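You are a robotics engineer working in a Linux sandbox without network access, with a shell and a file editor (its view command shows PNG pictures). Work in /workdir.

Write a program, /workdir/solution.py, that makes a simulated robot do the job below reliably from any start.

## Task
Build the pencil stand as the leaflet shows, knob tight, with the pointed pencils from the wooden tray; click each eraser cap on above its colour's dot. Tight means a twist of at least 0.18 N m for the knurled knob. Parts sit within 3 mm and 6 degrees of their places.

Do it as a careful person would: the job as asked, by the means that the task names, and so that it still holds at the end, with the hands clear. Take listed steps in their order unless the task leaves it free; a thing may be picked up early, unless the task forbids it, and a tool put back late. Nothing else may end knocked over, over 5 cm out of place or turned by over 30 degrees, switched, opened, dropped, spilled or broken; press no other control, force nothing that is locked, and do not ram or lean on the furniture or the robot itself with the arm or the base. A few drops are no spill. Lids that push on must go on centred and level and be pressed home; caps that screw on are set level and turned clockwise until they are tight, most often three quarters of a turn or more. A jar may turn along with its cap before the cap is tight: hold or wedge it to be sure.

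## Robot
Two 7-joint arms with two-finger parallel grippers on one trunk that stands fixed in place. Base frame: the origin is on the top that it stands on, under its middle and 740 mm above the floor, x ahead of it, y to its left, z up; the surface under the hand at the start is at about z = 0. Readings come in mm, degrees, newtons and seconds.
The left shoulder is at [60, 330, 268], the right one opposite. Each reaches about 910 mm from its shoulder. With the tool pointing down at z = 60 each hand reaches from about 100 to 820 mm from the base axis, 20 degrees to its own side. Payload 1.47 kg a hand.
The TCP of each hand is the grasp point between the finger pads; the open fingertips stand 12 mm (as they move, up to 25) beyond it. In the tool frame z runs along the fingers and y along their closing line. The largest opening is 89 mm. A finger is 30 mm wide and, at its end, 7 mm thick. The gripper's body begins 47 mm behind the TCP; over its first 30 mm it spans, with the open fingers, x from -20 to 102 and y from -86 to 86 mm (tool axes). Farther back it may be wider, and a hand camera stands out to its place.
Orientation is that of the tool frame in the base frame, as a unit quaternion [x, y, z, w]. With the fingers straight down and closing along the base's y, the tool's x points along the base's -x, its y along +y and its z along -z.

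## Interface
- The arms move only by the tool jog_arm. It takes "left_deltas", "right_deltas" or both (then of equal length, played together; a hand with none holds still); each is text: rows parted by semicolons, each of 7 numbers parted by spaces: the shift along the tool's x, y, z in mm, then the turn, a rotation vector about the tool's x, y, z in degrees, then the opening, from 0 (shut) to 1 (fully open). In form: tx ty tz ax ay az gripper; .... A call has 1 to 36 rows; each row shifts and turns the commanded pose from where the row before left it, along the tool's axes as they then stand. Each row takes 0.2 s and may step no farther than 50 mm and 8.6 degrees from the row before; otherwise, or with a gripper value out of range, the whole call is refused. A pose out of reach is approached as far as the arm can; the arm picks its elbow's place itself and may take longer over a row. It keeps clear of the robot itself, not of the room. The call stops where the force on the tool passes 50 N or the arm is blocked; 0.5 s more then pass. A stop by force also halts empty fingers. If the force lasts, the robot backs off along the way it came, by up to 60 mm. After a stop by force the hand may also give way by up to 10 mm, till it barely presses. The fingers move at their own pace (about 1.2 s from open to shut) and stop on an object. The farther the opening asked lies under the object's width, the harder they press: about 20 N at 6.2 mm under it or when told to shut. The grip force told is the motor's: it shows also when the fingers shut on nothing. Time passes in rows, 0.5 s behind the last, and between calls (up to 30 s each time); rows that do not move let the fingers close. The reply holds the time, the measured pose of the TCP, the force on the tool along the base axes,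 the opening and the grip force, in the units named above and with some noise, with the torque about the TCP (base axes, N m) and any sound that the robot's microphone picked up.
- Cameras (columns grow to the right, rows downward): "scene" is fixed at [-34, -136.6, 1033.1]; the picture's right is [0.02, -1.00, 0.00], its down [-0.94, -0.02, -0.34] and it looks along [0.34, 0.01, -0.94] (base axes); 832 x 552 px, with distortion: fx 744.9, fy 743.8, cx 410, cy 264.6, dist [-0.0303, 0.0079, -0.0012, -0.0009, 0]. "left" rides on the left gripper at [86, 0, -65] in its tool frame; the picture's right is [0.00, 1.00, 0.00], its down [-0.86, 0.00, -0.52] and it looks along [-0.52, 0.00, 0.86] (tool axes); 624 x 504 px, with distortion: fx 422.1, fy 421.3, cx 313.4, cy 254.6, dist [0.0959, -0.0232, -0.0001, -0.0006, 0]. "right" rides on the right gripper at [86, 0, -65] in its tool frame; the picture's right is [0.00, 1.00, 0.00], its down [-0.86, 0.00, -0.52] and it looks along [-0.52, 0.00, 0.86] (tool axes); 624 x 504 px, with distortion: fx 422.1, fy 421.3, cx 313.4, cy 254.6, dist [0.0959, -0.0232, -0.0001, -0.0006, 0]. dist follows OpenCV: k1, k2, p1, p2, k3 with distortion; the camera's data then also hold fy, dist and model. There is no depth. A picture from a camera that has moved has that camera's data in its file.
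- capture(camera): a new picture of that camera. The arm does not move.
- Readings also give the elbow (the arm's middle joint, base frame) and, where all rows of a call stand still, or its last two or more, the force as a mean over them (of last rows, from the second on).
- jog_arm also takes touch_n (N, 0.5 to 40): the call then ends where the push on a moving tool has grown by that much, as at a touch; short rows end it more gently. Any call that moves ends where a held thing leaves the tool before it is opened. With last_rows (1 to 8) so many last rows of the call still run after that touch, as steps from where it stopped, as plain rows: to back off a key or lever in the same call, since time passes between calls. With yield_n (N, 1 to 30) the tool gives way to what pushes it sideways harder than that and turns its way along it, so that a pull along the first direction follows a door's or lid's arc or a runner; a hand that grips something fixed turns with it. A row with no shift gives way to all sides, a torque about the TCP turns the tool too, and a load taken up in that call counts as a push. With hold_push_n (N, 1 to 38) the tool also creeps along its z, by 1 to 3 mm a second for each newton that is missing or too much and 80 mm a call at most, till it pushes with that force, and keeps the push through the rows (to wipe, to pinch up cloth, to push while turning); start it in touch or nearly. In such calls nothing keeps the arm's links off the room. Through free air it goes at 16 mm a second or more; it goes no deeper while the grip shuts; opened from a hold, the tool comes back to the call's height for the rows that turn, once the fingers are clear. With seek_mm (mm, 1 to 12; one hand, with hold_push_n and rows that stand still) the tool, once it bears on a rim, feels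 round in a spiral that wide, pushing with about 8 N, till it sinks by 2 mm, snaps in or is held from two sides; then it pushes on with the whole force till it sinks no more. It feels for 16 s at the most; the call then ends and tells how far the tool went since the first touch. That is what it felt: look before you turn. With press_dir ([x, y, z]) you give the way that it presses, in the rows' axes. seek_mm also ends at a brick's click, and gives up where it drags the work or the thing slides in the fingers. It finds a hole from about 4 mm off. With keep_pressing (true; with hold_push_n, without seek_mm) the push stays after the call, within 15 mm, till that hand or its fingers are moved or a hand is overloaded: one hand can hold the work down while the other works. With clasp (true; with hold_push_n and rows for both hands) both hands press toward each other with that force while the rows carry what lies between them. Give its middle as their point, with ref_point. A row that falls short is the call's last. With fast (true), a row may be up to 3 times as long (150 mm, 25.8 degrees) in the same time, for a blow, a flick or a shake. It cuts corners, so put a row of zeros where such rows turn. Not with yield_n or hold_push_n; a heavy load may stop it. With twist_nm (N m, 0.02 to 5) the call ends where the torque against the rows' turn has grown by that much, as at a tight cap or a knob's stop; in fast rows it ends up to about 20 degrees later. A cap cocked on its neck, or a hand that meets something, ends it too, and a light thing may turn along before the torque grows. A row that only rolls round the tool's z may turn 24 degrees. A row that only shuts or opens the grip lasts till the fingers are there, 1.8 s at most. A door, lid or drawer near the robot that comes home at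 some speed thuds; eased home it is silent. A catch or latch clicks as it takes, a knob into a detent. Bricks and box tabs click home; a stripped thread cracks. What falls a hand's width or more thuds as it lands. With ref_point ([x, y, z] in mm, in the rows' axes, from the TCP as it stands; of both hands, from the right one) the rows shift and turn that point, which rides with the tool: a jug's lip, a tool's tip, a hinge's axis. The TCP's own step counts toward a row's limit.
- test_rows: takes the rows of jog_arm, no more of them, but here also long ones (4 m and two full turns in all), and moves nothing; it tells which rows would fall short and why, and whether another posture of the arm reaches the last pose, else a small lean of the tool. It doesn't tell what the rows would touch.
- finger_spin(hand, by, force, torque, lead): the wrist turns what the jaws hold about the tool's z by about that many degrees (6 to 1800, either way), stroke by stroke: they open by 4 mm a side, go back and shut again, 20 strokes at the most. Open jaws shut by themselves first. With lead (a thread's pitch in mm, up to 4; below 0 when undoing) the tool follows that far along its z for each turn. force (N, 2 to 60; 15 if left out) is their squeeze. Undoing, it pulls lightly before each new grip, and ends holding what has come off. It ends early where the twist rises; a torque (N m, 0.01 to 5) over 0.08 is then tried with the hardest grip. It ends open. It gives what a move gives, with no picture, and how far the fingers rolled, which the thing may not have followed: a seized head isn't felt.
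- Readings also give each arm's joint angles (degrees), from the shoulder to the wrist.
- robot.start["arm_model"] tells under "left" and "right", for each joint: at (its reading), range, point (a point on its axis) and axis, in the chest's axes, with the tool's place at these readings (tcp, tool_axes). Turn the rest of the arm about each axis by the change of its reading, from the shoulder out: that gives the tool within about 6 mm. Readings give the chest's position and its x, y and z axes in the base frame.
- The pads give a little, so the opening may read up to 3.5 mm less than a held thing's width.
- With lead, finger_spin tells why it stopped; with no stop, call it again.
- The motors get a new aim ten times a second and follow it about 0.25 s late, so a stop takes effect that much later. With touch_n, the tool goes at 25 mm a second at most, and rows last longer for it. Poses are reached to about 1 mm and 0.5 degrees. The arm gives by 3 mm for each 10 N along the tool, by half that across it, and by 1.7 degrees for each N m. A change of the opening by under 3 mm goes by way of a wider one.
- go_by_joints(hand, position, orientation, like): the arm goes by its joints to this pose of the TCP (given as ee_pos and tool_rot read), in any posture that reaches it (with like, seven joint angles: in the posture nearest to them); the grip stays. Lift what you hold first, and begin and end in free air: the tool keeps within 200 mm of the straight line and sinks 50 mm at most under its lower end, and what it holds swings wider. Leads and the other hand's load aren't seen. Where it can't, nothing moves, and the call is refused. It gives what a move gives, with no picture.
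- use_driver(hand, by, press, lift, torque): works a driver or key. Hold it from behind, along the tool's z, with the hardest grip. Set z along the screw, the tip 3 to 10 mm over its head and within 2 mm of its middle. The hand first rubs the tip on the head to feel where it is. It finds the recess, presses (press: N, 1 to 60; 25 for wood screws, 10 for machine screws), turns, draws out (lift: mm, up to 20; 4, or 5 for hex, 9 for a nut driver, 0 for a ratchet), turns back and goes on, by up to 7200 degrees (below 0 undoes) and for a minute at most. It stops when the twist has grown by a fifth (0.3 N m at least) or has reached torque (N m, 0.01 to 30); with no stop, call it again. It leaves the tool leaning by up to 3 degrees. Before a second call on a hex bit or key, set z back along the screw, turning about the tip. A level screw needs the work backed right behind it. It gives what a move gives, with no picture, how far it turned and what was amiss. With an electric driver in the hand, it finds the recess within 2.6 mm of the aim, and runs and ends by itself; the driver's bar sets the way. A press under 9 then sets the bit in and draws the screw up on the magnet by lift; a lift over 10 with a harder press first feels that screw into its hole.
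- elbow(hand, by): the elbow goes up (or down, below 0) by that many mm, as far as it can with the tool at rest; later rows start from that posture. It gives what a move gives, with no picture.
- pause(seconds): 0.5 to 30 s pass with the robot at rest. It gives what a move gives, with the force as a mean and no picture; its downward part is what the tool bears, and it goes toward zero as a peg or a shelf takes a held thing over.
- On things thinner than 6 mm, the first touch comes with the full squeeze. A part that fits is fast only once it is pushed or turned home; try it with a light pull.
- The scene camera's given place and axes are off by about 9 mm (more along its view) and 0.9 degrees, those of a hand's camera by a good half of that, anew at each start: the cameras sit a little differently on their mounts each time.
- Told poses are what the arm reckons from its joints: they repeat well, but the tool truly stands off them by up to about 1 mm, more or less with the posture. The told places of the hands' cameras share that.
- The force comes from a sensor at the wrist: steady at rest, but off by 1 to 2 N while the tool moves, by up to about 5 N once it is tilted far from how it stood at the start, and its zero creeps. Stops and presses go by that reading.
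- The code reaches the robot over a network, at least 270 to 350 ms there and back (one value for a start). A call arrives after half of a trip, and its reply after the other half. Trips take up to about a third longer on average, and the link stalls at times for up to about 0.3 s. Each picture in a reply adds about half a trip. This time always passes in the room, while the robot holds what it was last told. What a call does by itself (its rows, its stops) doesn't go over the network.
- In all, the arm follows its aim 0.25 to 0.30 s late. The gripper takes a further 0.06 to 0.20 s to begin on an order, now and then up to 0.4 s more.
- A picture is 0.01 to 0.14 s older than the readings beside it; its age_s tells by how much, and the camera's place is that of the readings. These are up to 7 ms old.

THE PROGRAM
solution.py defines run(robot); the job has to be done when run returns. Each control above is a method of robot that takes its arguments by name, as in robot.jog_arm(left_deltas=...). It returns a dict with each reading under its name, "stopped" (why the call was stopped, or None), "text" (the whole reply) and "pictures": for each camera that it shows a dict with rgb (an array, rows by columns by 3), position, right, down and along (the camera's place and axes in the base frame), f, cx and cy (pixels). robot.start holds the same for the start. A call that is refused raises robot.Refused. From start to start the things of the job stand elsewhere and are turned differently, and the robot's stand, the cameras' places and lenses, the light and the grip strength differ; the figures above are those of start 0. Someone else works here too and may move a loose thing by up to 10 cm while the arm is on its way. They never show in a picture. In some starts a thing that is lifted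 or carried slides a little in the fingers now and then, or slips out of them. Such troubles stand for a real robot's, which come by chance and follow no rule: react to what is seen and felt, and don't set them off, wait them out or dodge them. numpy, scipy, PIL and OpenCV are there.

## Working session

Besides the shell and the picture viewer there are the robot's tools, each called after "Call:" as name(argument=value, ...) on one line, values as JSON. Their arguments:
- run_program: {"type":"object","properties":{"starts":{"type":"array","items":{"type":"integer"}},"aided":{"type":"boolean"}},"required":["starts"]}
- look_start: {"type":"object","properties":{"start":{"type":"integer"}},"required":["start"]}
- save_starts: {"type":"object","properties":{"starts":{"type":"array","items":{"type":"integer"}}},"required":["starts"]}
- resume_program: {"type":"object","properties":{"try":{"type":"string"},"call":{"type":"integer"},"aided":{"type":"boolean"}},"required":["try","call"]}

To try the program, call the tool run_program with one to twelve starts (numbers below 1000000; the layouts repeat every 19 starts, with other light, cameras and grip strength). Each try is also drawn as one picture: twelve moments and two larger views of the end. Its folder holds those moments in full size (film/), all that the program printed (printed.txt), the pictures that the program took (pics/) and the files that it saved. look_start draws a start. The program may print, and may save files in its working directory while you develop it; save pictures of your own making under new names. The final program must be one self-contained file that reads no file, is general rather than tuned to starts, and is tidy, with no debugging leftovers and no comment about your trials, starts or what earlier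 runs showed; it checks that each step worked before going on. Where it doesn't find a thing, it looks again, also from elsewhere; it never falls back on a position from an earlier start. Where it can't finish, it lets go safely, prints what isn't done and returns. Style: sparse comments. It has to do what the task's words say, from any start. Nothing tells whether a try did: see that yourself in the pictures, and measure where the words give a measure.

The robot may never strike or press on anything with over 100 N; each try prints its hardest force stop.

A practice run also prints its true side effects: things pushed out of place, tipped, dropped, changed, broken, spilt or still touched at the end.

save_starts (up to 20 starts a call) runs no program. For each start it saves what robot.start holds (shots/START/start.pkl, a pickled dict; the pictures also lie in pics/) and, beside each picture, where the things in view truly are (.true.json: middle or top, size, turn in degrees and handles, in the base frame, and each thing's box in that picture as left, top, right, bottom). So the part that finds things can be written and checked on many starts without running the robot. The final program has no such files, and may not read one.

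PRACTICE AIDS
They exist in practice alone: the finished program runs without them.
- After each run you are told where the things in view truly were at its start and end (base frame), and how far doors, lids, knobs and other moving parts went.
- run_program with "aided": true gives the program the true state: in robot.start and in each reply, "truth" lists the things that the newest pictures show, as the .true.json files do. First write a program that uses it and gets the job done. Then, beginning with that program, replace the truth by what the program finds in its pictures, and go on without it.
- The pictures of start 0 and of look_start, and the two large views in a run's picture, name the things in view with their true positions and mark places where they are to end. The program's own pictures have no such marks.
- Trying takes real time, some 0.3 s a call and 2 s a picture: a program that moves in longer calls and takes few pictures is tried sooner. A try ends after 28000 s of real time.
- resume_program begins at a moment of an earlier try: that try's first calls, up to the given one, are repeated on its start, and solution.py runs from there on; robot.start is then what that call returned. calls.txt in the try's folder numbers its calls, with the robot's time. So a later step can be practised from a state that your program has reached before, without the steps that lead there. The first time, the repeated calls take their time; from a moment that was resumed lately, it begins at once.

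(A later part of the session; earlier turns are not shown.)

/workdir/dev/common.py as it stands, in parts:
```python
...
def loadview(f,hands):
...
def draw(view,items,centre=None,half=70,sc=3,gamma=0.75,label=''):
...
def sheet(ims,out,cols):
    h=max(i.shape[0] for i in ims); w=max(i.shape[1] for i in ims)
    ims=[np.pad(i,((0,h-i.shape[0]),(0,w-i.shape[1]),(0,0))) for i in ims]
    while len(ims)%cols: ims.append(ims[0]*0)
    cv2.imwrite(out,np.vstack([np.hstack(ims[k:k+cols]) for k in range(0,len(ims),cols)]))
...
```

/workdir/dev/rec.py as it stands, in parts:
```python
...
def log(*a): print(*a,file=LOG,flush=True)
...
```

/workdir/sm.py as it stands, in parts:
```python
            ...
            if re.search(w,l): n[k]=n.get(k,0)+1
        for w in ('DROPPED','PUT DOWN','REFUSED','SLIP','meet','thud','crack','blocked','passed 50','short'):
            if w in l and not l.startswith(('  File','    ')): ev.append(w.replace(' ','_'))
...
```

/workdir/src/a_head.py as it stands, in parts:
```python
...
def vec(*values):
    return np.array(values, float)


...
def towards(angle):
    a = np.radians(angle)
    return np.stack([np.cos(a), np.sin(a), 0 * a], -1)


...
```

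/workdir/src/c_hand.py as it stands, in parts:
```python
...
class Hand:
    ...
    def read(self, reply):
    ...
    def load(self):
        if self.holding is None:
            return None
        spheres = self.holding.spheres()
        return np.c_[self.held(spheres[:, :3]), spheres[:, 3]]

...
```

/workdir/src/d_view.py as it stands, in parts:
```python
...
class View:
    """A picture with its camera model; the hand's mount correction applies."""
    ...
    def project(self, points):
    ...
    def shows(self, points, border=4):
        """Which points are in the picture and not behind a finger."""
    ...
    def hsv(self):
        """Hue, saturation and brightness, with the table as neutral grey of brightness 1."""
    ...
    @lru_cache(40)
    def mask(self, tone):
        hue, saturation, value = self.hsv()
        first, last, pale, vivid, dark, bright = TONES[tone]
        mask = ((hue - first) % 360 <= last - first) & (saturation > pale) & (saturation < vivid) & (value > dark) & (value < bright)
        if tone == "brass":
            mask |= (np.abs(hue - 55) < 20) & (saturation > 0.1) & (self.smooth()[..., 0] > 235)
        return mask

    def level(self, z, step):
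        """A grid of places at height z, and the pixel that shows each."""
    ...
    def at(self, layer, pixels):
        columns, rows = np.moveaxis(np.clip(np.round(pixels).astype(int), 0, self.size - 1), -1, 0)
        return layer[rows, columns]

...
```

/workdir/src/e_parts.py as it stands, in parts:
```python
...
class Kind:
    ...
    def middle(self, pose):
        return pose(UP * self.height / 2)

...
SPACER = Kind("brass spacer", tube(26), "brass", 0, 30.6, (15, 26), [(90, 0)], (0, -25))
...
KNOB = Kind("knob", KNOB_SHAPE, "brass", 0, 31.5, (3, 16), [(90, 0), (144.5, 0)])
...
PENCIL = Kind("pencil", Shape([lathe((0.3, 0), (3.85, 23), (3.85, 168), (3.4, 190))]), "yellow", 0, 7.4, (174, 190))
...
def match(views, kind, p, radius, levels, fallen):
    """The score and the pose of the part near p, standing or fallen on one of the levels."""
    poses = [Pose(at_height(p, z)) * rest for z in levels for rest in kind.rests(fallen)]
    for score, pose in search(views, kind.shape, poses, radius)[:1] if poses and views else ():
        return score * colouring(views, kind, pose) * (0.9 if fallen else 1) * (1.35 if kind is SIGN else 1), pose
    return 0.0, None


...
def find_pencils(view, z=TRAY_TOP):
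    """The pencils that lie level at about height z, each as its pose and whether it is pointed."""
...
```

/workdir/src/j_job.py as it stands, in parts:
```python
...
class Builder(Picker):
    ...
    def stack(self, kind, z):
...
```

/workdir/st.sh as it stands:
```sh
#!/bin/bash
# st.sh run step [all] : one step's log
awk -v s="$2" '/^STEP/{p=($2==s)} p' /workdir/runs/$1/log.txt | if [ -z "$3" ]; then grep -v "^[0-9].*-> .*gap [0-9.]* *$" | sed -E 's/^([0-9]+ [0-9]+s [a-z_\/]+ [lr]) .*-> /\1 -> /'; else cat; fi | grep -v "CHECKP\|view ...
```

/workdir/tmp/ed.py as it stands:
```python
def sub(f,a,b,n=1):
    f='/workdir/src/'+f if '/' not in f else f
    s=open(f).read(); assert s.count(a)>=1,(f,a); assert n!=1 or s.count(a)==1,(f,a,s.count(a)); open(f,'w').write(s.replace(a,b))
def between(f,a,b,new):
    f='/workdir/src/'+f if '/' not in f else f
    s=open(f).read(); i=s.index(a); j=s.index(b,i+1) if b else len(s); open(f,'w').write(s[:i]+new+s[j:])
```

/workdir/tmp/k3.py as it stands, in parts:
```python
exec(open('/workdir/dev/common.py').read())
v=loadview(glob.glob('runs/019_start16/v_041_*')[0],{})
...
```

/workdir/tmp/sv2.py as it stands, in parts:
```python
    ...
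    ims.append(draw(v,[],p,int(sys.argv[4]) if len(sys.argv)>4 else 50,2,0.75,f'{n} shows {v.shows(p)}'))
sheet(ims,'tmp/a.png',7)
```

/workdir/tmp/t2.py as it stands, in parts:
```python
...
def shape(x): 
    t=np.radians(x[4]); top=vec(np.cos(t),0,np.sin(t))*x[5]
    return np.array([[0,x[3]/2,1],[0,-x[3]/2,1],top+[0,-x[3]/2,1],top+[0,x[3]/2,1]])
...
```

Call:
run_program(starts=[1,5,7,8,11,13,15,17], aided=true)

```text
start 1: the program ran to its end; ended at 1180 s after 564 calls; force stops 0; side effects: none; picture: runs/020_start1/film.png
truly, at the start (base frame, mm): socket disc middle [199.0, -188.0, 14.0], turned -85.0 degrees; brass spacer middle [268.0, -38.0, 13.0], turned 79.0 degrees; guide disc middle [39.0, -147.0, 13.0], turned 23.0 degrees; top collar middle [429.0, -321.0, 10.0], turned 108.0 degrees; pointed pencil middle [288.0, -534.0, 35.0], turned 160.0 degrees; pointed pencil middle [280.0, -565.0, 35.0], turned -20.0 degrees; pointed pencil middle [258.0, -625.0, 35.0], turned 160.0 degrees; pointed pencil middle [246.0, -655.0, 35.0], turned 160.0 degrees; pointed pencil middle [227.0, -716.0, 34.0], turned -20.0 degrees; pointed pencil middle [212.0, -745.0, 35.0], turned 160.0 degrees; knurled knob middle [364.0, 62.0, 13.0], turned 65.0 degrees; small sign middle [320.0, -44.0, 20.0], turned 57.0 degrees; eraser cap middle [543.0, -145.0, 13.0], turned -70.0 degrees; eraser cap middle [552.0, -91.0, 13.0], turned 89.0 degrees; eraser cap middle [384.0, -242.0, 13.0], turned 93.0 degrees; eraser cap middle [483.0, 64.0, 13.0], turned 98.0 degrees
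truly, at the end (base frame, mm): socket disc middle [270.0, -345.0, 28.0], turned -150.0 degrees; guide disc middle [270.0, -345.0, 81.0], turned -30.0 degrees; top collar middle [270.0, -345.0, 104.0], turned 108.0 degrees; pointed pencil middle [232.0, -365.0, 113.0], turned 75.0 degrees; pointed pencil middle [270.0, -300.0, 113.0], turned -76.0 degrees; pointed pencil middle [271.0, -388.0, 113.0], turned 74.0 degrees; pointed pencil middle [309.0, -324.0, 113.0], turned -91.0 degrees; pointed pencil middle [308.0, -366.0, 113.0], turned 165.0 degrees; pointed pencil middle [233.0, -323.0, 113.0], turned 149.0 degrees; knurled knob middle [270.0, -345.0, 126.0], turned -5.0 degrees; small sign middle [270.0, -345.0, 150.0], turned -90.0 degrees; eraser cap middle [272.0, -388.0, 210.0], turned 91.0 degrees; eraser cap middle [308.0, -365.0, 210.0], turned 91.0 degrees; eraser cap middle [310.0, -325.0, 210.0], turned 92.0 degrees; eraser cap middle [269.0, -299.0, 210.0], turned 89.0 degrees; eraser cap middle [235.0, -324.0, 210.0], turned 90.0 degrees

start 5: the program ran to its end; ended at 1262 s after 613 calls; force stops 0; side effects: none; picture: runs/020_start5/film.png
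truly, at the start (base frame, mm): socket disc middle [147.0, 143.0, 14.0], turned 82.0 degrees; brass spacer middle [265.0, 115.0, 13.0], turned -177.0 degrees; guide disc middle [182.0, 369.0, 13.0], turned 179.0 degrees; top collar middle [568.0, 385.0, 10.0], turned 119.0 degrees; pointed pencil middle [213.0, -168.0, 35.0], turned -150.0 degrees; pointed pencil middle [231.0, -195.0, 35.0], turned 30.0 degrees; pointed pencil middle [262.0, -251.0, 35.0], turned -150.0 degrees; pointed pencil middle [277.0, -279.0, 35.0], turned -150.0 degrees; pointed pencil middle [311.0, -333.0, 34.0], turned 30.0 degrees; pointed pencil middle [323.0, -363.0, 35.0], turned -150.0 degrees; knurled knob middle [421.0, 165.0, 13.0], turned -10.0 degrees; small sign middle [287.0, 315.0, 20.0], turned 146.0 degrees; eraser cap middle [461.0, -130.0, 13.0], turned -139.0 degrees; eraser cap middle [543.0, 262.0, 13.0], turned 47.0 degrees; eraser cap middle [517.0, -146.0, 13.0], turned 23.0 degrees; eraser cap middle [505.0, 3.0, 13.0], turned -134.0 degrees
truly, at the end (base frame, mm): socket disc middle [320.0, 5.0, 28.0], turned 90.0 degrees; guide disc middle [320.0, 5.0, 81.0], turned 90.0 degrees; top collar middle [320.0, 5.0, 104.0], turned 74.0 degrees; pointed pencil middle [357.0, 28.0, 113.0], turned 179.0 degrees; pointed pencil middle [359.0, -18.0, 113.0], turned 163.0 degrees; pointed pencil middle [319.0, 49.0, 113.0], turned 0.0 degrees; pointed pencil middle [281.0, 25.0, 113.0], turned 120.0 degrees; pointed pencil middle [281.0, -17.0, 113.0], turned 15.0 degrees; pointed pencil middle [319.0, -39.0, 113.0], turned 119.0 degrees; knurled knob middle [320.0, 5.0, 126.0], turned -72.0 degrees; small sign middle [320.0, 5.0, 150.0], turned 90.0 degrees; eraser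 cap middle [318.0, -39.0, 210.0], turned -90.0 degrees; eraser cap middle [360.0, -18.0, 210.0], turned 92.0 degrees; eraser cap middle [355.0, 29.0, 210.0], turned 88.0 degrees; eraser cap middle [318.0, 49.0, 210.0], turned -88.0 degrees; eraser cap middle [279.0, 24.0, 210.0], turned 92.0 degrees

start 7: the program ran to its end; ended at 908 s after 392 calls; force stops 0; side effects: none; picture: runs/020_start7/film.png
truly, at the start (base frame, mm): brass spacer middle [408.0, -491.0, 13.0], turned -102.0 degrees; guide disc middle [286.0, 0.0, 13.0], turned 6.0 degrees; top collar middle [202.0, -344.0, 10.0], turned 104.0 degrees; pointed pencil middle [177.0, -449.0, 35.0], turned -166.0 degrees; pointed pencil middle [187.0, -479.0, 35.0], turned 14.0 degrees; pointed pencil middle [202.0, -542.0, 35.0], turned -166.0 degrees; pointed pencil middle [208.0, -573.0, 35.0], turned -166.0 degrees; pointed pencil middle [226.0, -635.0, 34.0], turned 14.0 degrees; pointed pencil middle [229.0, -667.0, 35.0], turned -166.0 degrees; knurled knob middle [396.0, 52.0, 13.0], turned 33.0 degrees; small sign middle [473.0, 146.0, 20.0], turned 148.0 degrees; eraser cap middle [504.0, -408.0, 13.0], turned -84.0 degrees; eraser cap middle [332.0, -186.0, 13.0], turned -162.0 degrees; eraser cap middle [261.0, -144.0, 13.0], turned 177.0 degrees; eraser cap middle [406.0, -85.0, 13.0], turned -60.0 degrees; eraser cap middle [437.0, -232.0, 13.0], turned 54.0 degrees
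truly, at the end (base frame, mm): socket disc middle [320.0, -295.0, 28.0], turned 30.0 degrees; guide disc middle [320.0, -295.0, 81.0], turned -30.0 degrees; top collar middle [320.0, -295.0, 104.0], turned 150.0 degrees; pointed pencil middle [177.0, -449.0, 35.0], turned -166.0 degrees; pointed pencil middle [187.0, -479.0, 35.0], turned 14.0 degrees; pointed pencil middle [202.0, -542.0, 35.0], turned -166.0 degrees; pointed pencil middle [208.0, -573.0, 35.0], turned -166.0 degrees; pointed pencil middle [226.0, -635.0, 34.0], turned 14.0 degrees; pointed pencil middle [229.0, -667.0, 35.0], turned -166.0 degrees; knurled knob middle [320.0, -295.0, 126.0], turned -19.0 degrees; small sign middle [320.0, -295.0, 150.0], turned -90.0 degrees; eraser cap middle [504.0, -408.0, 13.0], turned -84.0 degrees; eraser cap middle [261.0, -144.0, 13.0], turned 177.0 degrees; eraser cap middle [406.0, -85.0, 13.0], turned -60.0 degrees; eraser cap middle [437.0, -232.0, 13.0], turned 54.0 degrees; thumb nut middle [380.0, 370.0, 12.0], turned -90.0 degrees
FAILED <run_path>.Trouble: the pencil wasn't found

start 8: the program ran to its end; ended at 1238 s after 609 calls; force stops 0; side effects: none; picture: runs/020_start8/film.png
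truly, at the start (base frame, mm): socket disc middle [295.0, 56.0, 14.0], turned -88.0 degrees; brass spacer middle [180.0, -89.0, 13.0], turned 112.0 degrees; guide disc middle [292.0, 259.0, 13.0], turned -96.0 degrees; top collar middle [628.0, 189.0, 10.0], turned -173.0 degrees; pointed pencil middle [272.0, -250.0, 35.0], turned 171.0 degrees; pointed pencil middle [270.0, -282.0, 35.0], turned -9.0 degrees; pointed pencil middle [260.0, -345.0, 35.0], turned 171.0 degrees; pointed pencil middle [254.0, -376.0, 35.0], turned 171.0 degrees; pointed pencil middle [246.0, -440.0, 34.0], turned -9.0 degrees; pointed pencil middle [238.0, -471.0, 35.0], turned 171.0 degrees; knurled knob middle [486.0, -133.0, 13.0], turned -154.0 degrees; small sign middle [132.0, 189.0, 20.0], turned 68.0 degrees; eraser cap middle [546.0, 181.0, 13.0], turned 109.0 degrees; eraser cap middle [413.0, 139.0, 13.0], turned -155.0 degrees; eraser cap middle [528.0, 287.0, 13.0], turned -127.0 degrees; eraser cap middle [436.0, -10.0, 13.0], turned 24.0 degrees
truly, at the end (base frame, mm): socket disc middle [320.0, -95.0, 28.0], turned -90.0 degrees; guide disc middle [320.0, -95.0, 81.0], turned -150.0 degrees; top collar middle [320.0, -95.0, 104.0], turned 37.0 degrees; pointed pencil middle [284.0, -116.0, 113.0], turned -31.0 degrees; pointed pencil middle [359.0, -72.0, 113.0], turned -76.0 degrees; pointed pencil middle [321.0, -50.0, 113.0], turned -76.0 degrees; pointed pencil middle [359.0, -116.0, 113.0], turned 150.0 degrees; pointed pencil middle [283.0, -72.0, 113.0], turned -60.0 degrees; pointed pencil middle [321.0, -138.0, 113.0], turned 122.0 degrees; knurled knob middle [320.0, -95.0, 126.0], turned 164.0 degrees; small sign middle [320.0, -95.0, 150.0], turned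 90.0 degrees; eraser cap middle [322.0, -137.0, 210.0], turned 92.0 degrees; eraser cap middle [360.0, -115.0, 210.0], turned -89.0 degrees; eraser cap middle [361.0, -71.0, 210.0], turned -90.0 degrees; eraser cap middle [321.0, -48.0, 210.0], turned 91.0 degrees; eraser cap middle [284.0, -72.0, 210.0], turned 89.0 degrees

start 11: the program ran to its end; ended at 1199 s after 580 calls; force stops 0; side effects: none; picture: runs/020_start11/film.png
truly, at the start (base frame, mm): socket disc middle [217.0, 369.0, 14.0], turned -9.0 degrees; brass spacer middle [466.0, 614.0, 13.0], turned 3.0 degrees; guide disc middle [62.0, 539.0, 13.0], turned -82.0 degrees; top collar middle [595.0, 447.0, 10.0], turned 132.0 degrees; pointed pencil middle [335.0, 46.0, 35.0], turned 170.0 degrees; pointed pencil middle [331.0, 14.0, 35.0], turned -10.0 degrees; pointed pencil middle [319.0, -49.0, 35.0], turned 170.0 degrees; pointed pencil middle [312.0, -80.0, 35.0], turned 170.0 degrees; pointed pencil middle [303.0, -143.0, 34.0], turned -10.0 degrees; pointed pencil middle [293.0, -174.0, 35.0], turned 170.0 degrees; knurled knob middle [551.0, 533.0, 13.0], turned 98.0 degrees; small sign middle [408.0, 172.0, 20.0], turned 170.0 degrees; eraser cap middle [490.0, 414.0, 13.0], turned 79.0 degrees; eraser cap middle [466.0, 547.0, 13.0], turned -173.0 degrees; eraser cap middle [307.0, 452.0, 13.0], turned 56.0 degrees; eraser cap middle [309.0, 501.0, 13.0], turned -34.0 degrees
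truly, at the end (base frame, mm): socket disc middle [270.0, 205.0, 28.0], turned -90.0 degrees; guide disc middle [270.0, 205.0, 81.0], turned 150.0 degrees; pointed pencil middle [233.0, 227.0, 113.0], turned 60.0 degrees; pointed pencil middle [270.0, 248.0, 113.0], turned 164.0 degrees; pointed pencil middle [233.0, 181.0, 113.0], turned 178.0 degrees; pointed pencil middle [272.0, 160.0, 113.0], turned 125.0 degrees; knurled knob middle [270.0, 205.0, 126.0], turned 26.0 degrees; small sign middle [270.0, 205.0, 150.0], turned 90.0 degrees; eraser cap middle [275.0, 159.0, 210.0], turned -87.0 degrees; eraser cap middle [271.0, 246.0, 210.0], turned 91.0 degrees; eraser cap middle [235.0, 226.0, 210.0], turned -90.0 degrees; eraser cap middle [235.0, 180.0, 210.0], turned 93.0 degrees; knurled nut middle [100.0, -700.0, 143.0], turned -90.0 degrees; knurled nut middle [100.0, -780.0, 143.0], turned -90.0 degrees; sharpener top middle [100.0, -740.0, 130.0], turned -90.0 degrees; ring gear middle [100.0, -740.0, 113.0], turned -90.0 degrees

start 13: the program ran to its end; ended at 1164 s after 559 calls; force stops 0; side effects: none; picture: runs/020_start13/film.png
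truly, at the start (base frame, mm): socket disc middle [203.0, 314.0, 14.0], turned -97.0 degrees; brass spacer middle [407.0, 118.0, 13.0], turned 125.0 degrees; guide disc middle [227.0, 495.0, 13.0], turned -98.0 degrees; top collar middle [345.0, 410.0, 10.0], turned 90.0 degrees; pointed pencil middle [213.0, 0.0, 35.0], turned -175.0 degrees; pointed pencil middle [217.0, -32.0, 35.0], turned 5.0 degrees; pointed pencil middle [222.0, -95.0, 35.0], turned -175.0 degrees; pointed pencil middle [223.0, -127.0, 35.0], turned -175.0 degrees; pointed pencil middle [231.0, -191.0, 34.0], turned 5.0 degrees; pointed pencil middle [229.0, -223.0, 35.0], turned -175.0 degrees; knurled knob middle [346.0, 17.0, 13.0], turned -89.0 degrees; small sign middle [340.0, 343.0, 20.0], turned 157.0 degrees; eraser cap middle [379.0, 494.0, 13.0], turned 50.0 degrees; eraser cap middle [317.0, 454.0, 13.0], turned -131.0 degrees; eraser cap middle [565.0, 428.0, 13.0], turned 126.0 degrees; eraser cap middle [403.0, 536.0, 13.0], turned 65.0 degrees
truly, at the end (base frame, mm): socket disc middle [270.0, 155.0, 28.0], turned -30.0 degrees; guide disc middle [270.0, 155.0, 81.0], turned 150.0 degrees; top collar middle [270.0, 154.0, 104.0], turned 90.0 degrees; pointed pencil middle [233.0, 178.0, 113.0], turned 120.0 degrees; pointed pencil middle [307.0, 176.0, 113.0], turned 150.0 degrees; pointed pencil middle [270.0, 198.0, 113.0], turned 150.0 degrees; pointed pencil middle [310.0, 133.0, 113.0], turned 136.0 degrees; pointed pencil middle [233.0, 133.0, 113.0], turned 134.0 degrees; pointed pencil middle [271.0, 110.0, 113.0], turned 119.0 degrees; knurled knob middle [270.0, 155.0, 126.0], turned -102.0 degrees; small sign middle [270.0, 155.0, 150.0], turned 90.0 degrees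; eraser cap middle [272.0, 109.0, 210.0], turned 91.0 degrees; eraser cap middle [312.0, 133.0, 210.0], turned -89.0 degrees; eraser cap middle [306.0, 175.0, 210.0], turned 91.0 degrees; eraser cap middle [269.0, 197.0, 210.0], turned 90.0 degrees; eraser cap middle [234.0, 180.0, 210.0], turned -109.0 degrees

start 15: the program ran to its end; ended at 1252 s after 592 calls; force stops 0; side effects: none; picture: runs/020_start15/film.png
truly, at the start (base frame, mm): socket disc middle [285.0, 270.0, 14.0], turned -90.0 degrees; brass spacer middle [93.0, 171.0, 13.0], turned 45.0 degrees; guide disc middle [191.0, 441.0, 13.0], turned -30.0 degrees; top collar middle [468.0, 502.0, 10.0], turned 107.0 degrees; pointed pencil middle [355.0, -53.0, 35.0], turned 159.0 degrees; pointed pencil middle [345.0, -83.0, 35.0], turned -21.0 degrees; pointed pencil middle [322.0, -143.0, 35.0], turned 159.0 degrees; pointed pencil middle [309.0, -172.0, 35.0], turned 159.0 degrees; pointed pencil middle [288.0, -233.0, 34.0], turned -21.0 degrees; pointed pencil middle [273.0, -261.0, 35.0], turned 159.0 degrees; knurled knob middle [381.0, 440.0, 13.0], turned -80.0 degrees; small sign middle [642.0, 427.0, 20.0], turned 100.0 degrees; eraser cap middle [458.0, 136.0, 13.0], turned 28.0 degrees; eraser cap middle [485.0, 173.0, 13.0], turned -60.0 degrees; eraser cap middle [212.0, 157.0, 13.0], turned -164.0 degrees; eraser cap middle [433.0, 241.0, 13.0], turned -95.0 degrees
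truly, at the end (base frame, mm): socket disc middle [320.0, 105.0, 28.0], turned -30.0 degrees; guide disc middle [320.0, 105.0, 81.0], turned -90.0 degrees; top collar middle [320.0, 104.0, 104.0], turned 31.0 degrees; pointed pencil middle [321.0, 60.0, 113.0], turned 134.0 degrees; pointed pencil middle [356.0, 127.0, 113.0], turned 164.0 degrees; pointed pencil middle [282.0, 128.0, 113.0], turned 104.0 degrees; pointed pencil middle [358.0, 85.0, 113.0], turned 165.0 degrees; pointed pencil middle [281.0, 82.0, 113.0], turned 30.0 degrees; pointed pencil middle [319.0, 149.0, 113.0], turned 15.0 degrees; knurled knob middle [320.0, 105.0, 126.0], turned -158.0 degrees; small sign middle [320.0, 105.0, 150.0], turned 90.0 degrees; eraser cap middle [322.0, 59.0, 210.0], turned 91.0 degrees; eraser cap middle [357.0, 86.0, 210.0], turned -90.0 degrees; eraser cap middle [354.0, 128.0, 210.0], turned 90.0 degrees; eraser cap middle [318.0, 149.0, 210.0], turned -89.0 degrees; eraser cap middle [281.0, 130.0, 210.0], turned 89.0 degrees

start 17: the program ran to its end; ended at 1347 s after 630 calls; force stops 0; side effects: none; picture: runs/020_start17/film.png
truly, at the start (base frame, mm): socket disc middle [232.0, 107.0, 14.0], turned -90.0 degrees; brass spacer middle [364.0, 326.0, 13.0], turned 95.0 degrees; guide disc middle [101.0, 201.0, 13.0], turned -90.0 degrees; top collar middle [137.0, 63.0, 10.0], turned -168.0 degrees; pointed pencil middle [344.0, -177.0, 35.0], turned 177.0 degrees; pointed pencil middle [344.0, -209.0, 35.0], turned -3.0 degrees; pointed pencil middle [340.0, -273.0, 35.0], turned 177.0 degrees; pointed pencil middle [338.0, -304.0, 35.0], turned 177.0 degrees; pointed pencil middle [337.0, -368.0, 34.0], turned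 -3.0 degrees; pointed pencil middle [331.0, -400.0, 35.0], turned 177.0 degrees; knurled knob middle [336.0, 166.0, 13.0], turned -7.0 degrees; small sign middle [535.0, 197.0, 20.0], turned 77.0 degrees; eraser cap middle [20.0, 181.0, 13.0], turned 131.0 degrees; eraser cap middle [365.0, 232.0, 13.0], turned -38.0 degrees; eraser cap middle [424.0, -20.0, 13.0], turned 153.0 degrees; eraser cap middle [444.0, -69.0, 13.0], turned 144.0 degrees
truly, at the end (base frame, mm): socket disc middle [270.0, -45.0, 28.0], turned -90.0 degrees; guide disc middle [270.0, -45.0, 81.0], turned -30.0 degrees; top collar middle [270.0, -45.0, 104.0], turned 177.0 degrees; pointed pencil middle [309.0, -22.0, 113.0], turned -136.0 degrees; pointed pencil middle [271.0, -1.0, 113.0], turned -121.0 degrees; pointed pencil middle [268.0, -88.0, 113.0], turned 133.0 degrees; pointed pencil middle [232.0, -65.0, 113.0], turned 15.0 degrees; pointed pencil middle [307.0, -65.0, 113.0], turned 165.0 degrees; pointed pencil middle [231.0, -24.0, 113.0], turned 135.0 degrees; knurled knob middle [270.0, -45.0, 126.0], turned -33.0 degrees; small sign middle [270.0, -45.0, 150.0], turned 90.0 degrees; eraser cap middle [266.0, -86.0, 210.0], turned -92.0 degrees; eraser cap middle [306.0, -63.0, 210.0], turned -91.0 degrees; eraser cap middle [310.0, -22.0, 210.0], turned -89.0 degrees; eraser cap middle [273.0, -2.0, 210.0], turned 91.0 degrees; eraser cap middle [231.0, -25.0, 210.0], turned 91.0 degrees
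```

```bash
cd /workdir; sed -i "s/        for w in ('DROPPED'/        if 'SLIP' in l and ('purple' in l or 'pink' in l or 'pencil' in l and 'tilt 90' in l): continue\n        for w in ('DROPPED'/" sm.py; python3 sm.py '020*'; grep -h "# tray" runs/020*/log.txt; ./st.sh 020_start7 8 | head; cat > tmp/p2.py <<'E'
exec(open('/workdir/dev/common.py').read())
ims=[]
for f in sorted(glob.glob('runs/020_start7/v_*survey*')):
    v=loadview(f,{})
    if v.mask('yellow').sum()>2000 and v.shows(vec(205,-560,35)):
        r=find_pencils(v); print(f[-18:],v.mask('yellow').sum(),[(np.round(PENCIL.middle(p)[:2]),pt,l,np.round(w,2)) for p,pt,l,w in r])
        im=draw(v,[],None,sc=0.6,label=f[-18:]); ims+= [im,cv2.resize(np.uint8(v.mask('yellow'))[...,None].repeat(3,2)*255,im.shape[1::-1],interpolation=cv2.INTER_AREA)]
sheet(ims[:8],'tmp/a.png',4)
E
python3 tmp/p2.py
```

```text
020_start1 ['1180'] [9: sunkx3] => FINISHED real 1085 cpu 78
020_start5 ['1262'] [3: SLIP PUT_DOWN inspectx2 grippedx2] [8: SLIP] [10: SLIP] [11: SLIP sunkx3] [12: SLIP sunkx3] [13: sunkx4] [14: SLIP] [15: checkx2] [18: checkx2] => FINISHED real 1176 cpu 83
020_start7 ['906'] [4: REFUSED meet short REFUSED meet short inspectx2] [8: surveyx37] => <run_path>.Trouble: the pencil wasn't found
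020_start8 ['1238'] [8: SLIP PUT_DOWN grippedx2 sunkx6] [9: sunkx3] => FINISHED real 1179 cpu 103
020_start11 ['1199'] [5: relay inspectx2] [6: loweredx3] [9: sunkx3] [12: SLIP] [14: SLIP] => FINISHED real 1197 cpu 118
020_start13 ['1164'] [12: sunkx3] => FINISHED real 1073 cpu 84
020_start15 ['1251'] [8: topx2] [9: surveyx2] [10: sunkx3] [12: SLIP sunkx5] [13: surveyx1] => FINISHED real 1163 cpu 92
020_start17 ['1347'] [9: sunkx4 topx2] [12: REFUSED surveyx1 sunkx3] [13: REFUSED] => FINISHED real 1202 cpu 98
  # tray 8 0.65 [ 251.11 -638.88    0.  ] -19.67
  # tray 4 0.48 [319.18 -64.14   0.  ] -9.74
  # tray 5 0.48 [ 222.34 -111.58    0.  ] 4.53
  # tray 6 0.54 [ 313.43 -157.74    0.  ] -20.81
  # tray 8 0.59 [ 338.57 -288.61    0.  ] -3.07
  # tray 9 0.46 [ 268.37 -265.5     0.  ] 30.09
  # tray 6 0.36 [ 249.12 -359.36    0.  ] -8.74
STEP 8 pencil 1 real 581 cpu 60
Traceback (most recent call last):
 File "solution.py", line 1831, in run
 step(*args); job.done=n+1; checkpoint(job,str(n+1))
 ~~~~^^^^^^^
 File "solution.py", line 1695, in stand_pencil
 self.mount(PENCIL, Seat(self, self.holes[colour], np.arange(0, 360, 15), GUIDE_TOP - PENCIL_FOOT), insert)
 ~~~~~~~~~~^^^^^^^^^^^^^^^^^^^^^^^^^^^^^^^^^^^^^^^^^^^^^^^^^^^^^^^^^^^^^^^^^^^^^^^^^^^^^^^^^^^^^^^^^^^^^^^^
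 File "solution.py", line 1539, in mount
 plan = self.take(kind, seat)
7/v_003_survey.pkl 6502 [(array([ 196., -263.]), np.True_, np.float64(150.0), array([ 0.23, -0.03])), (array([ 168., -447.]), np.True_, np.float64(146.0), array([-0.34,  0.2 ])), (array([ 219., -665.]), np.True_, np.float64(148.5), array([-0.33,  0.34])), (array([ 216., -632.]), np.True_, np.float64(146.5), array([-0.33,  0.31]))]
7/v_051_survey.pkl 13762 [(array([ 209., -573.]), np.True_, np.float64(147.0), array([-0.33,  0.26])), (array([ 185., -513.]), np.False_, np.float64(156.5), array([-0.33,  0.  ])), (array([ 203., -607.]), np.False_, np.float64(169.0), array([-0.32,  0.  ])), (array([ 202., -541.]), np.True_, np.float64(145.5), array([-0.32,  0.24])), (array([ 225., -635.]), np.True_, np.float64(149.0), array([-0.32,  0.43])), (array([ 178., -449.]), np.True_, np.float64(147.0), array([-0.34,  0.4 ])), (array([ 229., -666.]), np.True_, np.float64(149.0), array([-0.32,  0.35])), (array([ 188., -479.]), np.True_, np.float64(145.0), array([-0.34,  0.15]))]
7/v_052_survey.pkl 12030 [(array([ 224., -635.]), np.True_, np.float64(148.0), array([-0.32,  0.48])), (array([ 201., -608.]), np.False_, np.float64(169.0), array([-0.29,  0.  ])), (array([ 208., -573.]), np.True_, np.float64(145.0), array([-0.31,  0.3 ])), (array([ 229., -667.]), np.True_, np.float64(148.5), array([-0.34,  0.36])), (array([ 179., -449.]), np.True_, np.float64(144.0), array([-0.34,  0.33]))]
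7/v_054_survey.pkl 13618 [(array([ 202., -607.]), np.False_, np.float64(171.0), array([-0.32,  0.  ])), (array([ 180., -513.]), np.False_, np.float64(168.5), array([-0.34,  0.  ])), (array([ 225., -634.]), np.True_, np.float64(149.5), array([-0.32,  0.44])), (array([ 202., -541.]), np.True_, np.float64(148.0), array([-0.32,  0.33])), (array([ 188., -478.]), np.True_, np.float64(146.0), array([-0.34,  0.18])), (array([ 208., -572.]), np.True_, np.float64(148.5), array([-0.32,  0.36]))]
7/v_055_survey.pkl 9565 [(array([ 202., -607.]), np.False_, np.float64(167.0), array([-0.32,  0.  ])), (array([ 229., -666.]), np.True_, np.float64(147.0), array([-0.32,  0.34])), (array([ 224., -634.]), np.True_, np.float64(148.0), array([-0.32,  0.45])), (array([ 179., -448.]), np.True_, np.float64(145.5), array([-0.35,  0.36])), (array([ 209., -572.]), np.True_, np.float64(144.0), array([-0.32,  0.14]))]
7/v_056_survey.pkl 12115 [(array([ 178., -448.]), np.True_, np.float64(146.5), array([-0.37,  0.34])), (array([ 204., -607.]), np.False_, np.float64(169.0), array([-0.32,  0.  ])), (array([ 181., -513.]), np.False_, np.float64(166.0), array([-0.33,  0.  ])), (array([ 203., -541.]), np.True_, np.float64(147.5), array([-0.32,  0.3 ])), (array([ 230., -666.]), np.True_, np.float64(149.5), array([-0.29,  0.31])), (array([ 226., -634.]), np.True_, np.float64(149.0), array([-0.3 ,  0.38])), (array([ 188., -478.]), np.True_, np.float64(145.5), array([-0.34,  0.24])), (array([ 209., -572.]), np.True_, np.float64(148.0), array([-0.32,  0.32]))]
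7/v_058_survey.pkl 10873 [(array([ 227., -667.]), np.True_, np.float64(149.5), array([-0.34,  0.36])), (array([ 223., -635.]), np.True_, np.float64(149.0), array([-0.32,  0.45]))]
7/v_065_survey.pkl 6098 [(array([ 201., -607.]), np.False_, np.float64(168.5), array([-0.33,  0.  ]))]
7/v_072_survey.pkl 13859 [(array([ 210., -572.]), np.True_, np.float64(149.5), array([-0.25,  0.3 ])), (array([ 203., -606.]), np.False_, np.float64(171.0), array([-0.27,  0.  ])), (array([ 231., -666.]), np.True_, np.float64(149.0), array([-0.24,  0.3 ])), (array([ 227., -634.]), np.True_, np.float64(149.0), array([-0.26,  0.37]))]
7/v_081_survey.pkl 11355 [(array([ 204., -607.]), np.False_, np.float64(172.0), array([-0.2 ,  0.01])), (array([ 228., -634.]), np.True_, np.float64(150.5), array([-0.2 ,  0.37])), (array([ 232., -666.]), np.True_, np.float64(150.0), array([-0.16,  0.26])), (array([ 211., -572.]), np.True_, np.float64(149.5), array([-0.19,  0.27]))]
7/v_085_survey.pkl 6612 [(array([ 227., -667.]), np.True_, np.float64(149.0), array([-0.35,  0.36])), (array([ 223., -635.]), np.True_, np.float64(149.0), array([-0.32,  0.45]))]
```

View /workdir/tmp/a.png

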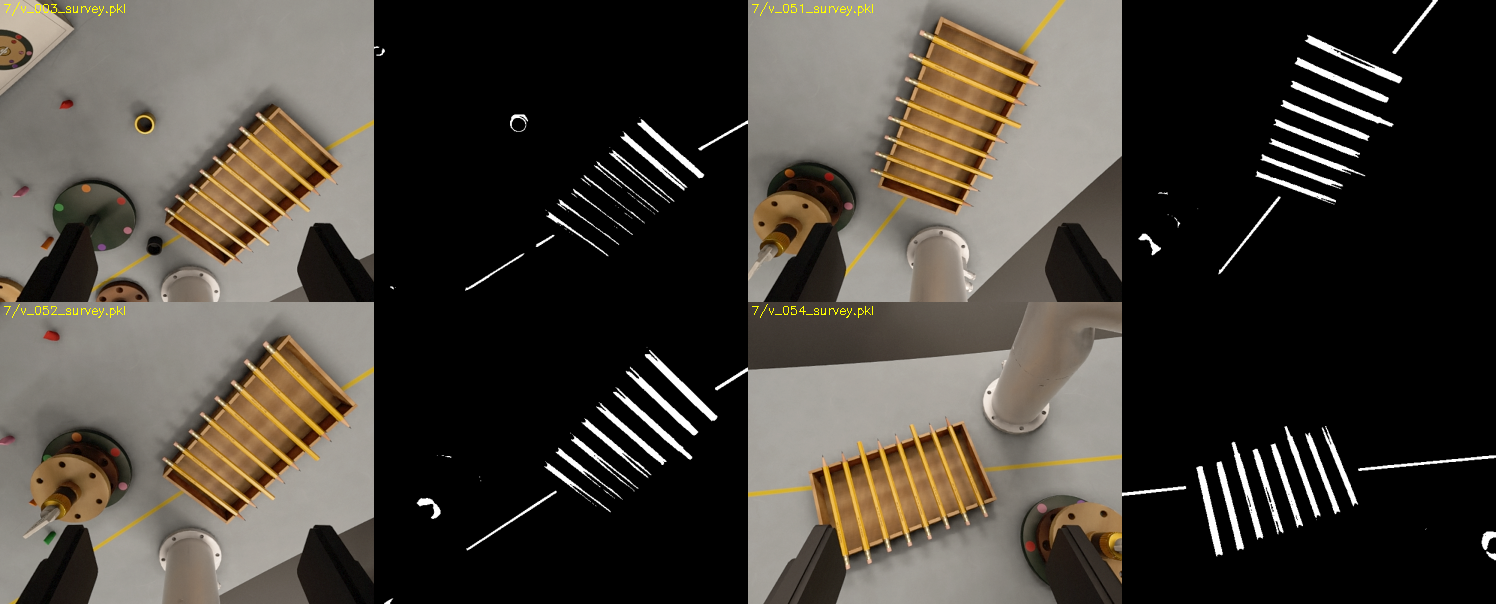

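```bash
cd /workdir && cat > tmp/p3.py <<'E'
exec(open('/workdir/dev/common.py').read())
v=loadview('runs/020_start7/v_003_survey.pkl',{}); H=np.stack(v.hsv(),-1)
way=towards(14)
for name,pts in (('pencil',np.vstack([vec(x,y,37)+np.arange(-50,50)[:,None]*way for x,y in((187,-479),(202,-542),(208,-573))])),('rim',vec(203,-558,35)+72.5*way+np.arange(-130,130)[:,None]*towards(104)),('end',vec(203,-558,35)+137*towards(104)+np.arange(-70,70)[:,None]*way),('floor',vec(194,-526,4)+np.arange(-50,50)[:,None]*way)):
    print(name,np.percentile(v.at(H,v.project(pts)),[5,50,95],axis=0).T.round(2).tolist())
for d in sorted(glob.glob('runs/020_*')+glob.glob('runs/019_*')):
    L=open(d+'/log.txt').read().split('\n'); out=[]
    for i,l in enumerate(L):
        for kind,rival in ((KNOB,SPACER),(SPACER,KNOB)):
            if l.startswith(f'  # sight {kind.name} 2'):
                ns=[int(x.split()[1]) for x in L[:i] if x.startswith('   view')][-2:]
                hs={}; vs=[loadview(glob.glob(f'{d}/v_{n:03d}_*')[0],hs) for n in ns]
                t=[t for t in vs[0].d['truth'] if kind.name in t['name']]
                if t:
                    p=np.array(t[0]['centre']); out.append((kind.name[:5],[[round(float(match(w,k,p,14,[0],False)[0]),2) for k in (kind,rival)] for w in (vs[:1],vs[1:],vs)]))
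    print(d[5:],*out)
E
python3 tmp/p3.py
```

```text
pencil [[30.78, 32.6, 34.21], [0.69, 0.77, 0.86], [0.91, 1.15, 1.23]]
rim [[22.59, 27.26, 41.86], [0.26, 0.82, 0.88], [0.27, 0.37, 1.57]]
end [[14.48, 18.93, 27.04], [0.77, 0.95, 0.98], [0.31, 0.46, 0.59]]
floor [[36.95, 38.26, 39.06], [0.47, 0.56, 0.65], [1.67, 1.79, 1.91]]
019_start0 ('brass', [[0.74, 0.47], [0.85, 0.57], [0.79, 0.32]]) ('knob', [[0.84, 0.54], [0.77, 0.45], [0.8, 0.29]])
019_start1 ('brass', [[0.8, 0.55], [0.88, 0.56], [0.81, 0.32]])
019_start11 ('brass', [[0.81, 0.56], [0.84, 0.57], [0.83, 0.29]]) ('knob', [[0.67, 0.36], [0.7, 0.37], [0.7, 0.37]]) ('knob', [[0.7, 0.38], [0.76, 0.49], [0.71, 0.25]])
019_start13
019_start14 ('brass', [[0.71, 0.49], [0.87, 0.53], [0.81, 0.32]]) ('knob', [[0.84, 0.6], [0.8, 0.51], [0.83, 0.28]])
019_start15 ('brass', [[0.93, 0.52], [0.79, 0.47], [0.86, 0.24]]) ('knob', [[0.84, 0.59], [0.8, 0.48], [0.8, 0.28]])
019_start16 ('brass', [[0.87, 0.57], [0.91, 0.59], [0.88, 0.29]]) ('knob', [[0.85, 0.62], [0.84, 0.5], [0.84, 0.28]]) ('knob', [[0.81, 0.58], [0.8, 0.54], [0.78, 0.28]])
019_start17 ('brass', [[0.82, 0.53], [0.89, 0.6], [0.86, 0.29]])
019_start5 ('brass', [[0.9, 0.57], [0.85, 0.52], [0.87, 0.3]])
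019_start6 ('brass', [[0.83, 0.53], [0.82, 0.53], [0.82, 0.26]]) ('knob', [[0.73, 0.42], [0.76, 0.54], [0.74, 0.24]])
019_start7 ('brass', [[0.8, 0.55], [0.86, 0.58], [0.84, 0.29]]) ('knob', [[0.79, 0.46], [0.84, 0.51], [0.79, 0.26]])
019_start8
020_start1 ('brass', [[0.82, 0.56], [0.88, 0.56], [0.84, 0.28]]) ('knob', [[0.76, 0.47], [0.82, 0.48], [0.8, 0.23]])
020_start11 ('brass', [[0.81, 0.56], [0.84, 0.59], [0.83, 0.3]]) ('knob', [[0.69, 0.39], [0.68, 0.37], [0.69, 0.36]]) ('knob', [[0.67, 0.38], [0.76, 0.5], [0.69, 0.25]])
020_start13 ('brass', [[0.88, 0.58], [0.77, 0.52], [0.81, 0.32]]) ('knob', [[0.76, 0.45], [0.85, 0.5], [0.78, 0.25]])
020_start15 ('brass', [[0.83, 0.51], [0.84, 0.53], [0.82, 0.28]]) ('knob', [[0.82, 0.57], [0.79, 0.47], [0.82, 0.27]])
020_start17 ('brass', [[0.82, 0.52], [0.9, 0.57], [0.86, 0.29]]) ('knob', [[0.76, 0.44], [0.84, 0.51], [0.79, 0.26]])
020_start5 ('brass', [[0.91, 0.57], [0.85, 0.52], [0.86, 0.29]]) ('knob', [[0.74, 0.5], [0.78, 0.53], [0.73, 0.27]])
020_start7 ('brass', [[0.8, 0.55], [0.86, 0.59], [0.83, 0.31]]) ('knob', [[0.77, 0.46], [0.83, 0.5], [0.78, 0.25]])
020_start8 ('brass', [[0.78, 0.53], [0.69, 0.44], [0.71, 0.25]]) ('knob', [[0.72, 0.43], [0.77, 0.47], [0.75, 0.24]])
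```

```bash
cd /workdir && cat > tmp/p4.py <<'E'
exec(open('/workdir/dev/common.py').read())
fs=[f for f in sorted(glob.glob('runs/020_*/v_*')+glob.glob('runs/019_start1[46]/v_*')) if 'survey' in f or 'look_at' in f]
old=View.mask.__wrapped__
def variant(h0,s0,v0):
    def mask(self,tone):
        m=old(self,tone)
        if tone=='yellow':
            h,s,v=self.hsv(); m=m|((h>h0)&(h<54)&(s>s0)&(v>v0))
        return m
    return lru_cache(4)(mask)
V={'old':(99,0,0),'a':(36,0.42,1.45),'b':(35,0.5,1.3),'c':(37,0.35,1.3),'d':(38.5,0.35,1.0)}
M={k:variant(*a) for k,a in V.items()}; R={k:[0,0,0,0] for k in V}; n=0
for f in fs:
    v=loadview(f,{})
    T=[t for t in v.d['truth'] or [] if 'pointed' in t['name'] and t['tilt']>80 and 30<t['centre'][2]<40]
    if len(T)<3 or old(v,'yellow').sum()<3000: continue
    n+=1
    if n%2: continue
    for k in V:
        View.mask=M[k]
        for p,pt,l,w in find_pencils(v):
            d=min(np.linalg.norm((PENCIL.middle(p)-t['centre'])[:2]) for t in T)
            R[k][(d>14)*2+(not pt)]+=1
print(n,R)
E
time python3 tmp/p4.py
```

```text
270 {'old': [99, 4, 3, 41], 'a': [121, 4, 3, 53], 'b': [127, 2, 4, 53], 'c': [109, 7, 3, 47], 'd': [87, 17, 3, 36]}
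real	1m44.219s
user	1m44.395s
sys	0m0.552s
```

```bash
cd /workdir && python3 - <<'E'
exec(open('/workdir/tmp/ed.py').read())
sub('d_view.py','''        return mask

    def level''','''        if tone == "yellow":
            mask |= (np.abs(hue - 44.5) < 9.5) & (saturation > 0.5) & (value > 1.3)
        return mask

    def level''')
sub('d_view.py','''    def mask(self, tone):
''','''    def mask(self, tone):
        """Where the tone shows, with the paler glare on brass and lacquer."""
''')
E
cat > tmp/p5.py <<'E'
exec(open('/workdir/dev/common.py').read())
fs=[f for f in sorted(glob.glob('runs/020_*/v_*')+glob.glob('runs/019_start1[46]/v_*')+glob.glob('runs/019_start6/v_*')) if 'survey' in f or 'look_at' in f]
ims=[]; S={'pointed':[],'flat':[]}; P={}
for f in fs:
    d=f.split('/')[1]
    if d not in P:
        st=pickle.load(open(f'runs/{d}/rec.pkl','rb')); P[d]=np.array([t['centre'] for t in st['truth'] if 'pointed' in t['name']])
    v=loadview(f,{})
    if v.mask('yellow').sum()<3000 or len(P[d])<6 or int(f.split('v_')[1][:3])<13: continue
    Q=P[d][np.argsort(P[d][:,1])]; flats=np.array([(Q[1]+Q[2])/2,(Q[3]+Q[4])/2])
    for p,pt,l,w in find_pencils(v):
        m=PENCIL.middle(p); a=np.linalg.norm((Q-m)[:,:2],axis=1).min(); b=np.linalg.norm((flats-m)[:,:2],axis=1).min()
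        k='pointed' if a<16 else 'flat' if b<20 else None
        if k: S[k].append((l,max(w),pt))
        if (pt and k!='pointed'): print(f,k,m,l,w); ims.append(draw(v,[(PENCIL.shape,p)],m,130,1,label=str(k)))
for k in S: A=np.array(S[k],float); print(k,len(A),A[:,2].sum(),np.percentile(A[:,:2],[0,1,5,50,95,99,100],axis=0).T)
if ims: sheet(ims[:10],'tmp/a.png',5)
E
time python3 tmp/p5.py
```

```text
runs/020_start7/v_014_look_at.pkl None [ 191.57 -462.97   35.  ] 142.0 [np.float64(-0.38995214700698855), np.float64(0.25199952349066734)]
pointed 250 248.0 [[136.   144.98 149.   151.   152.   153.25 155.5 ]
 [ -0.18   0.14   0.29   0.39   0.5    0.53   0.57]]
flat 113 0.0 [[152.5  163.52 171.5  174.5  175.2  175.5  175.5 ]
 [  0.     0.     0.     0.     0.     0.     0.  ]]
real	0m42.372s
user	0m42.304s
sys	0m0.450s
```

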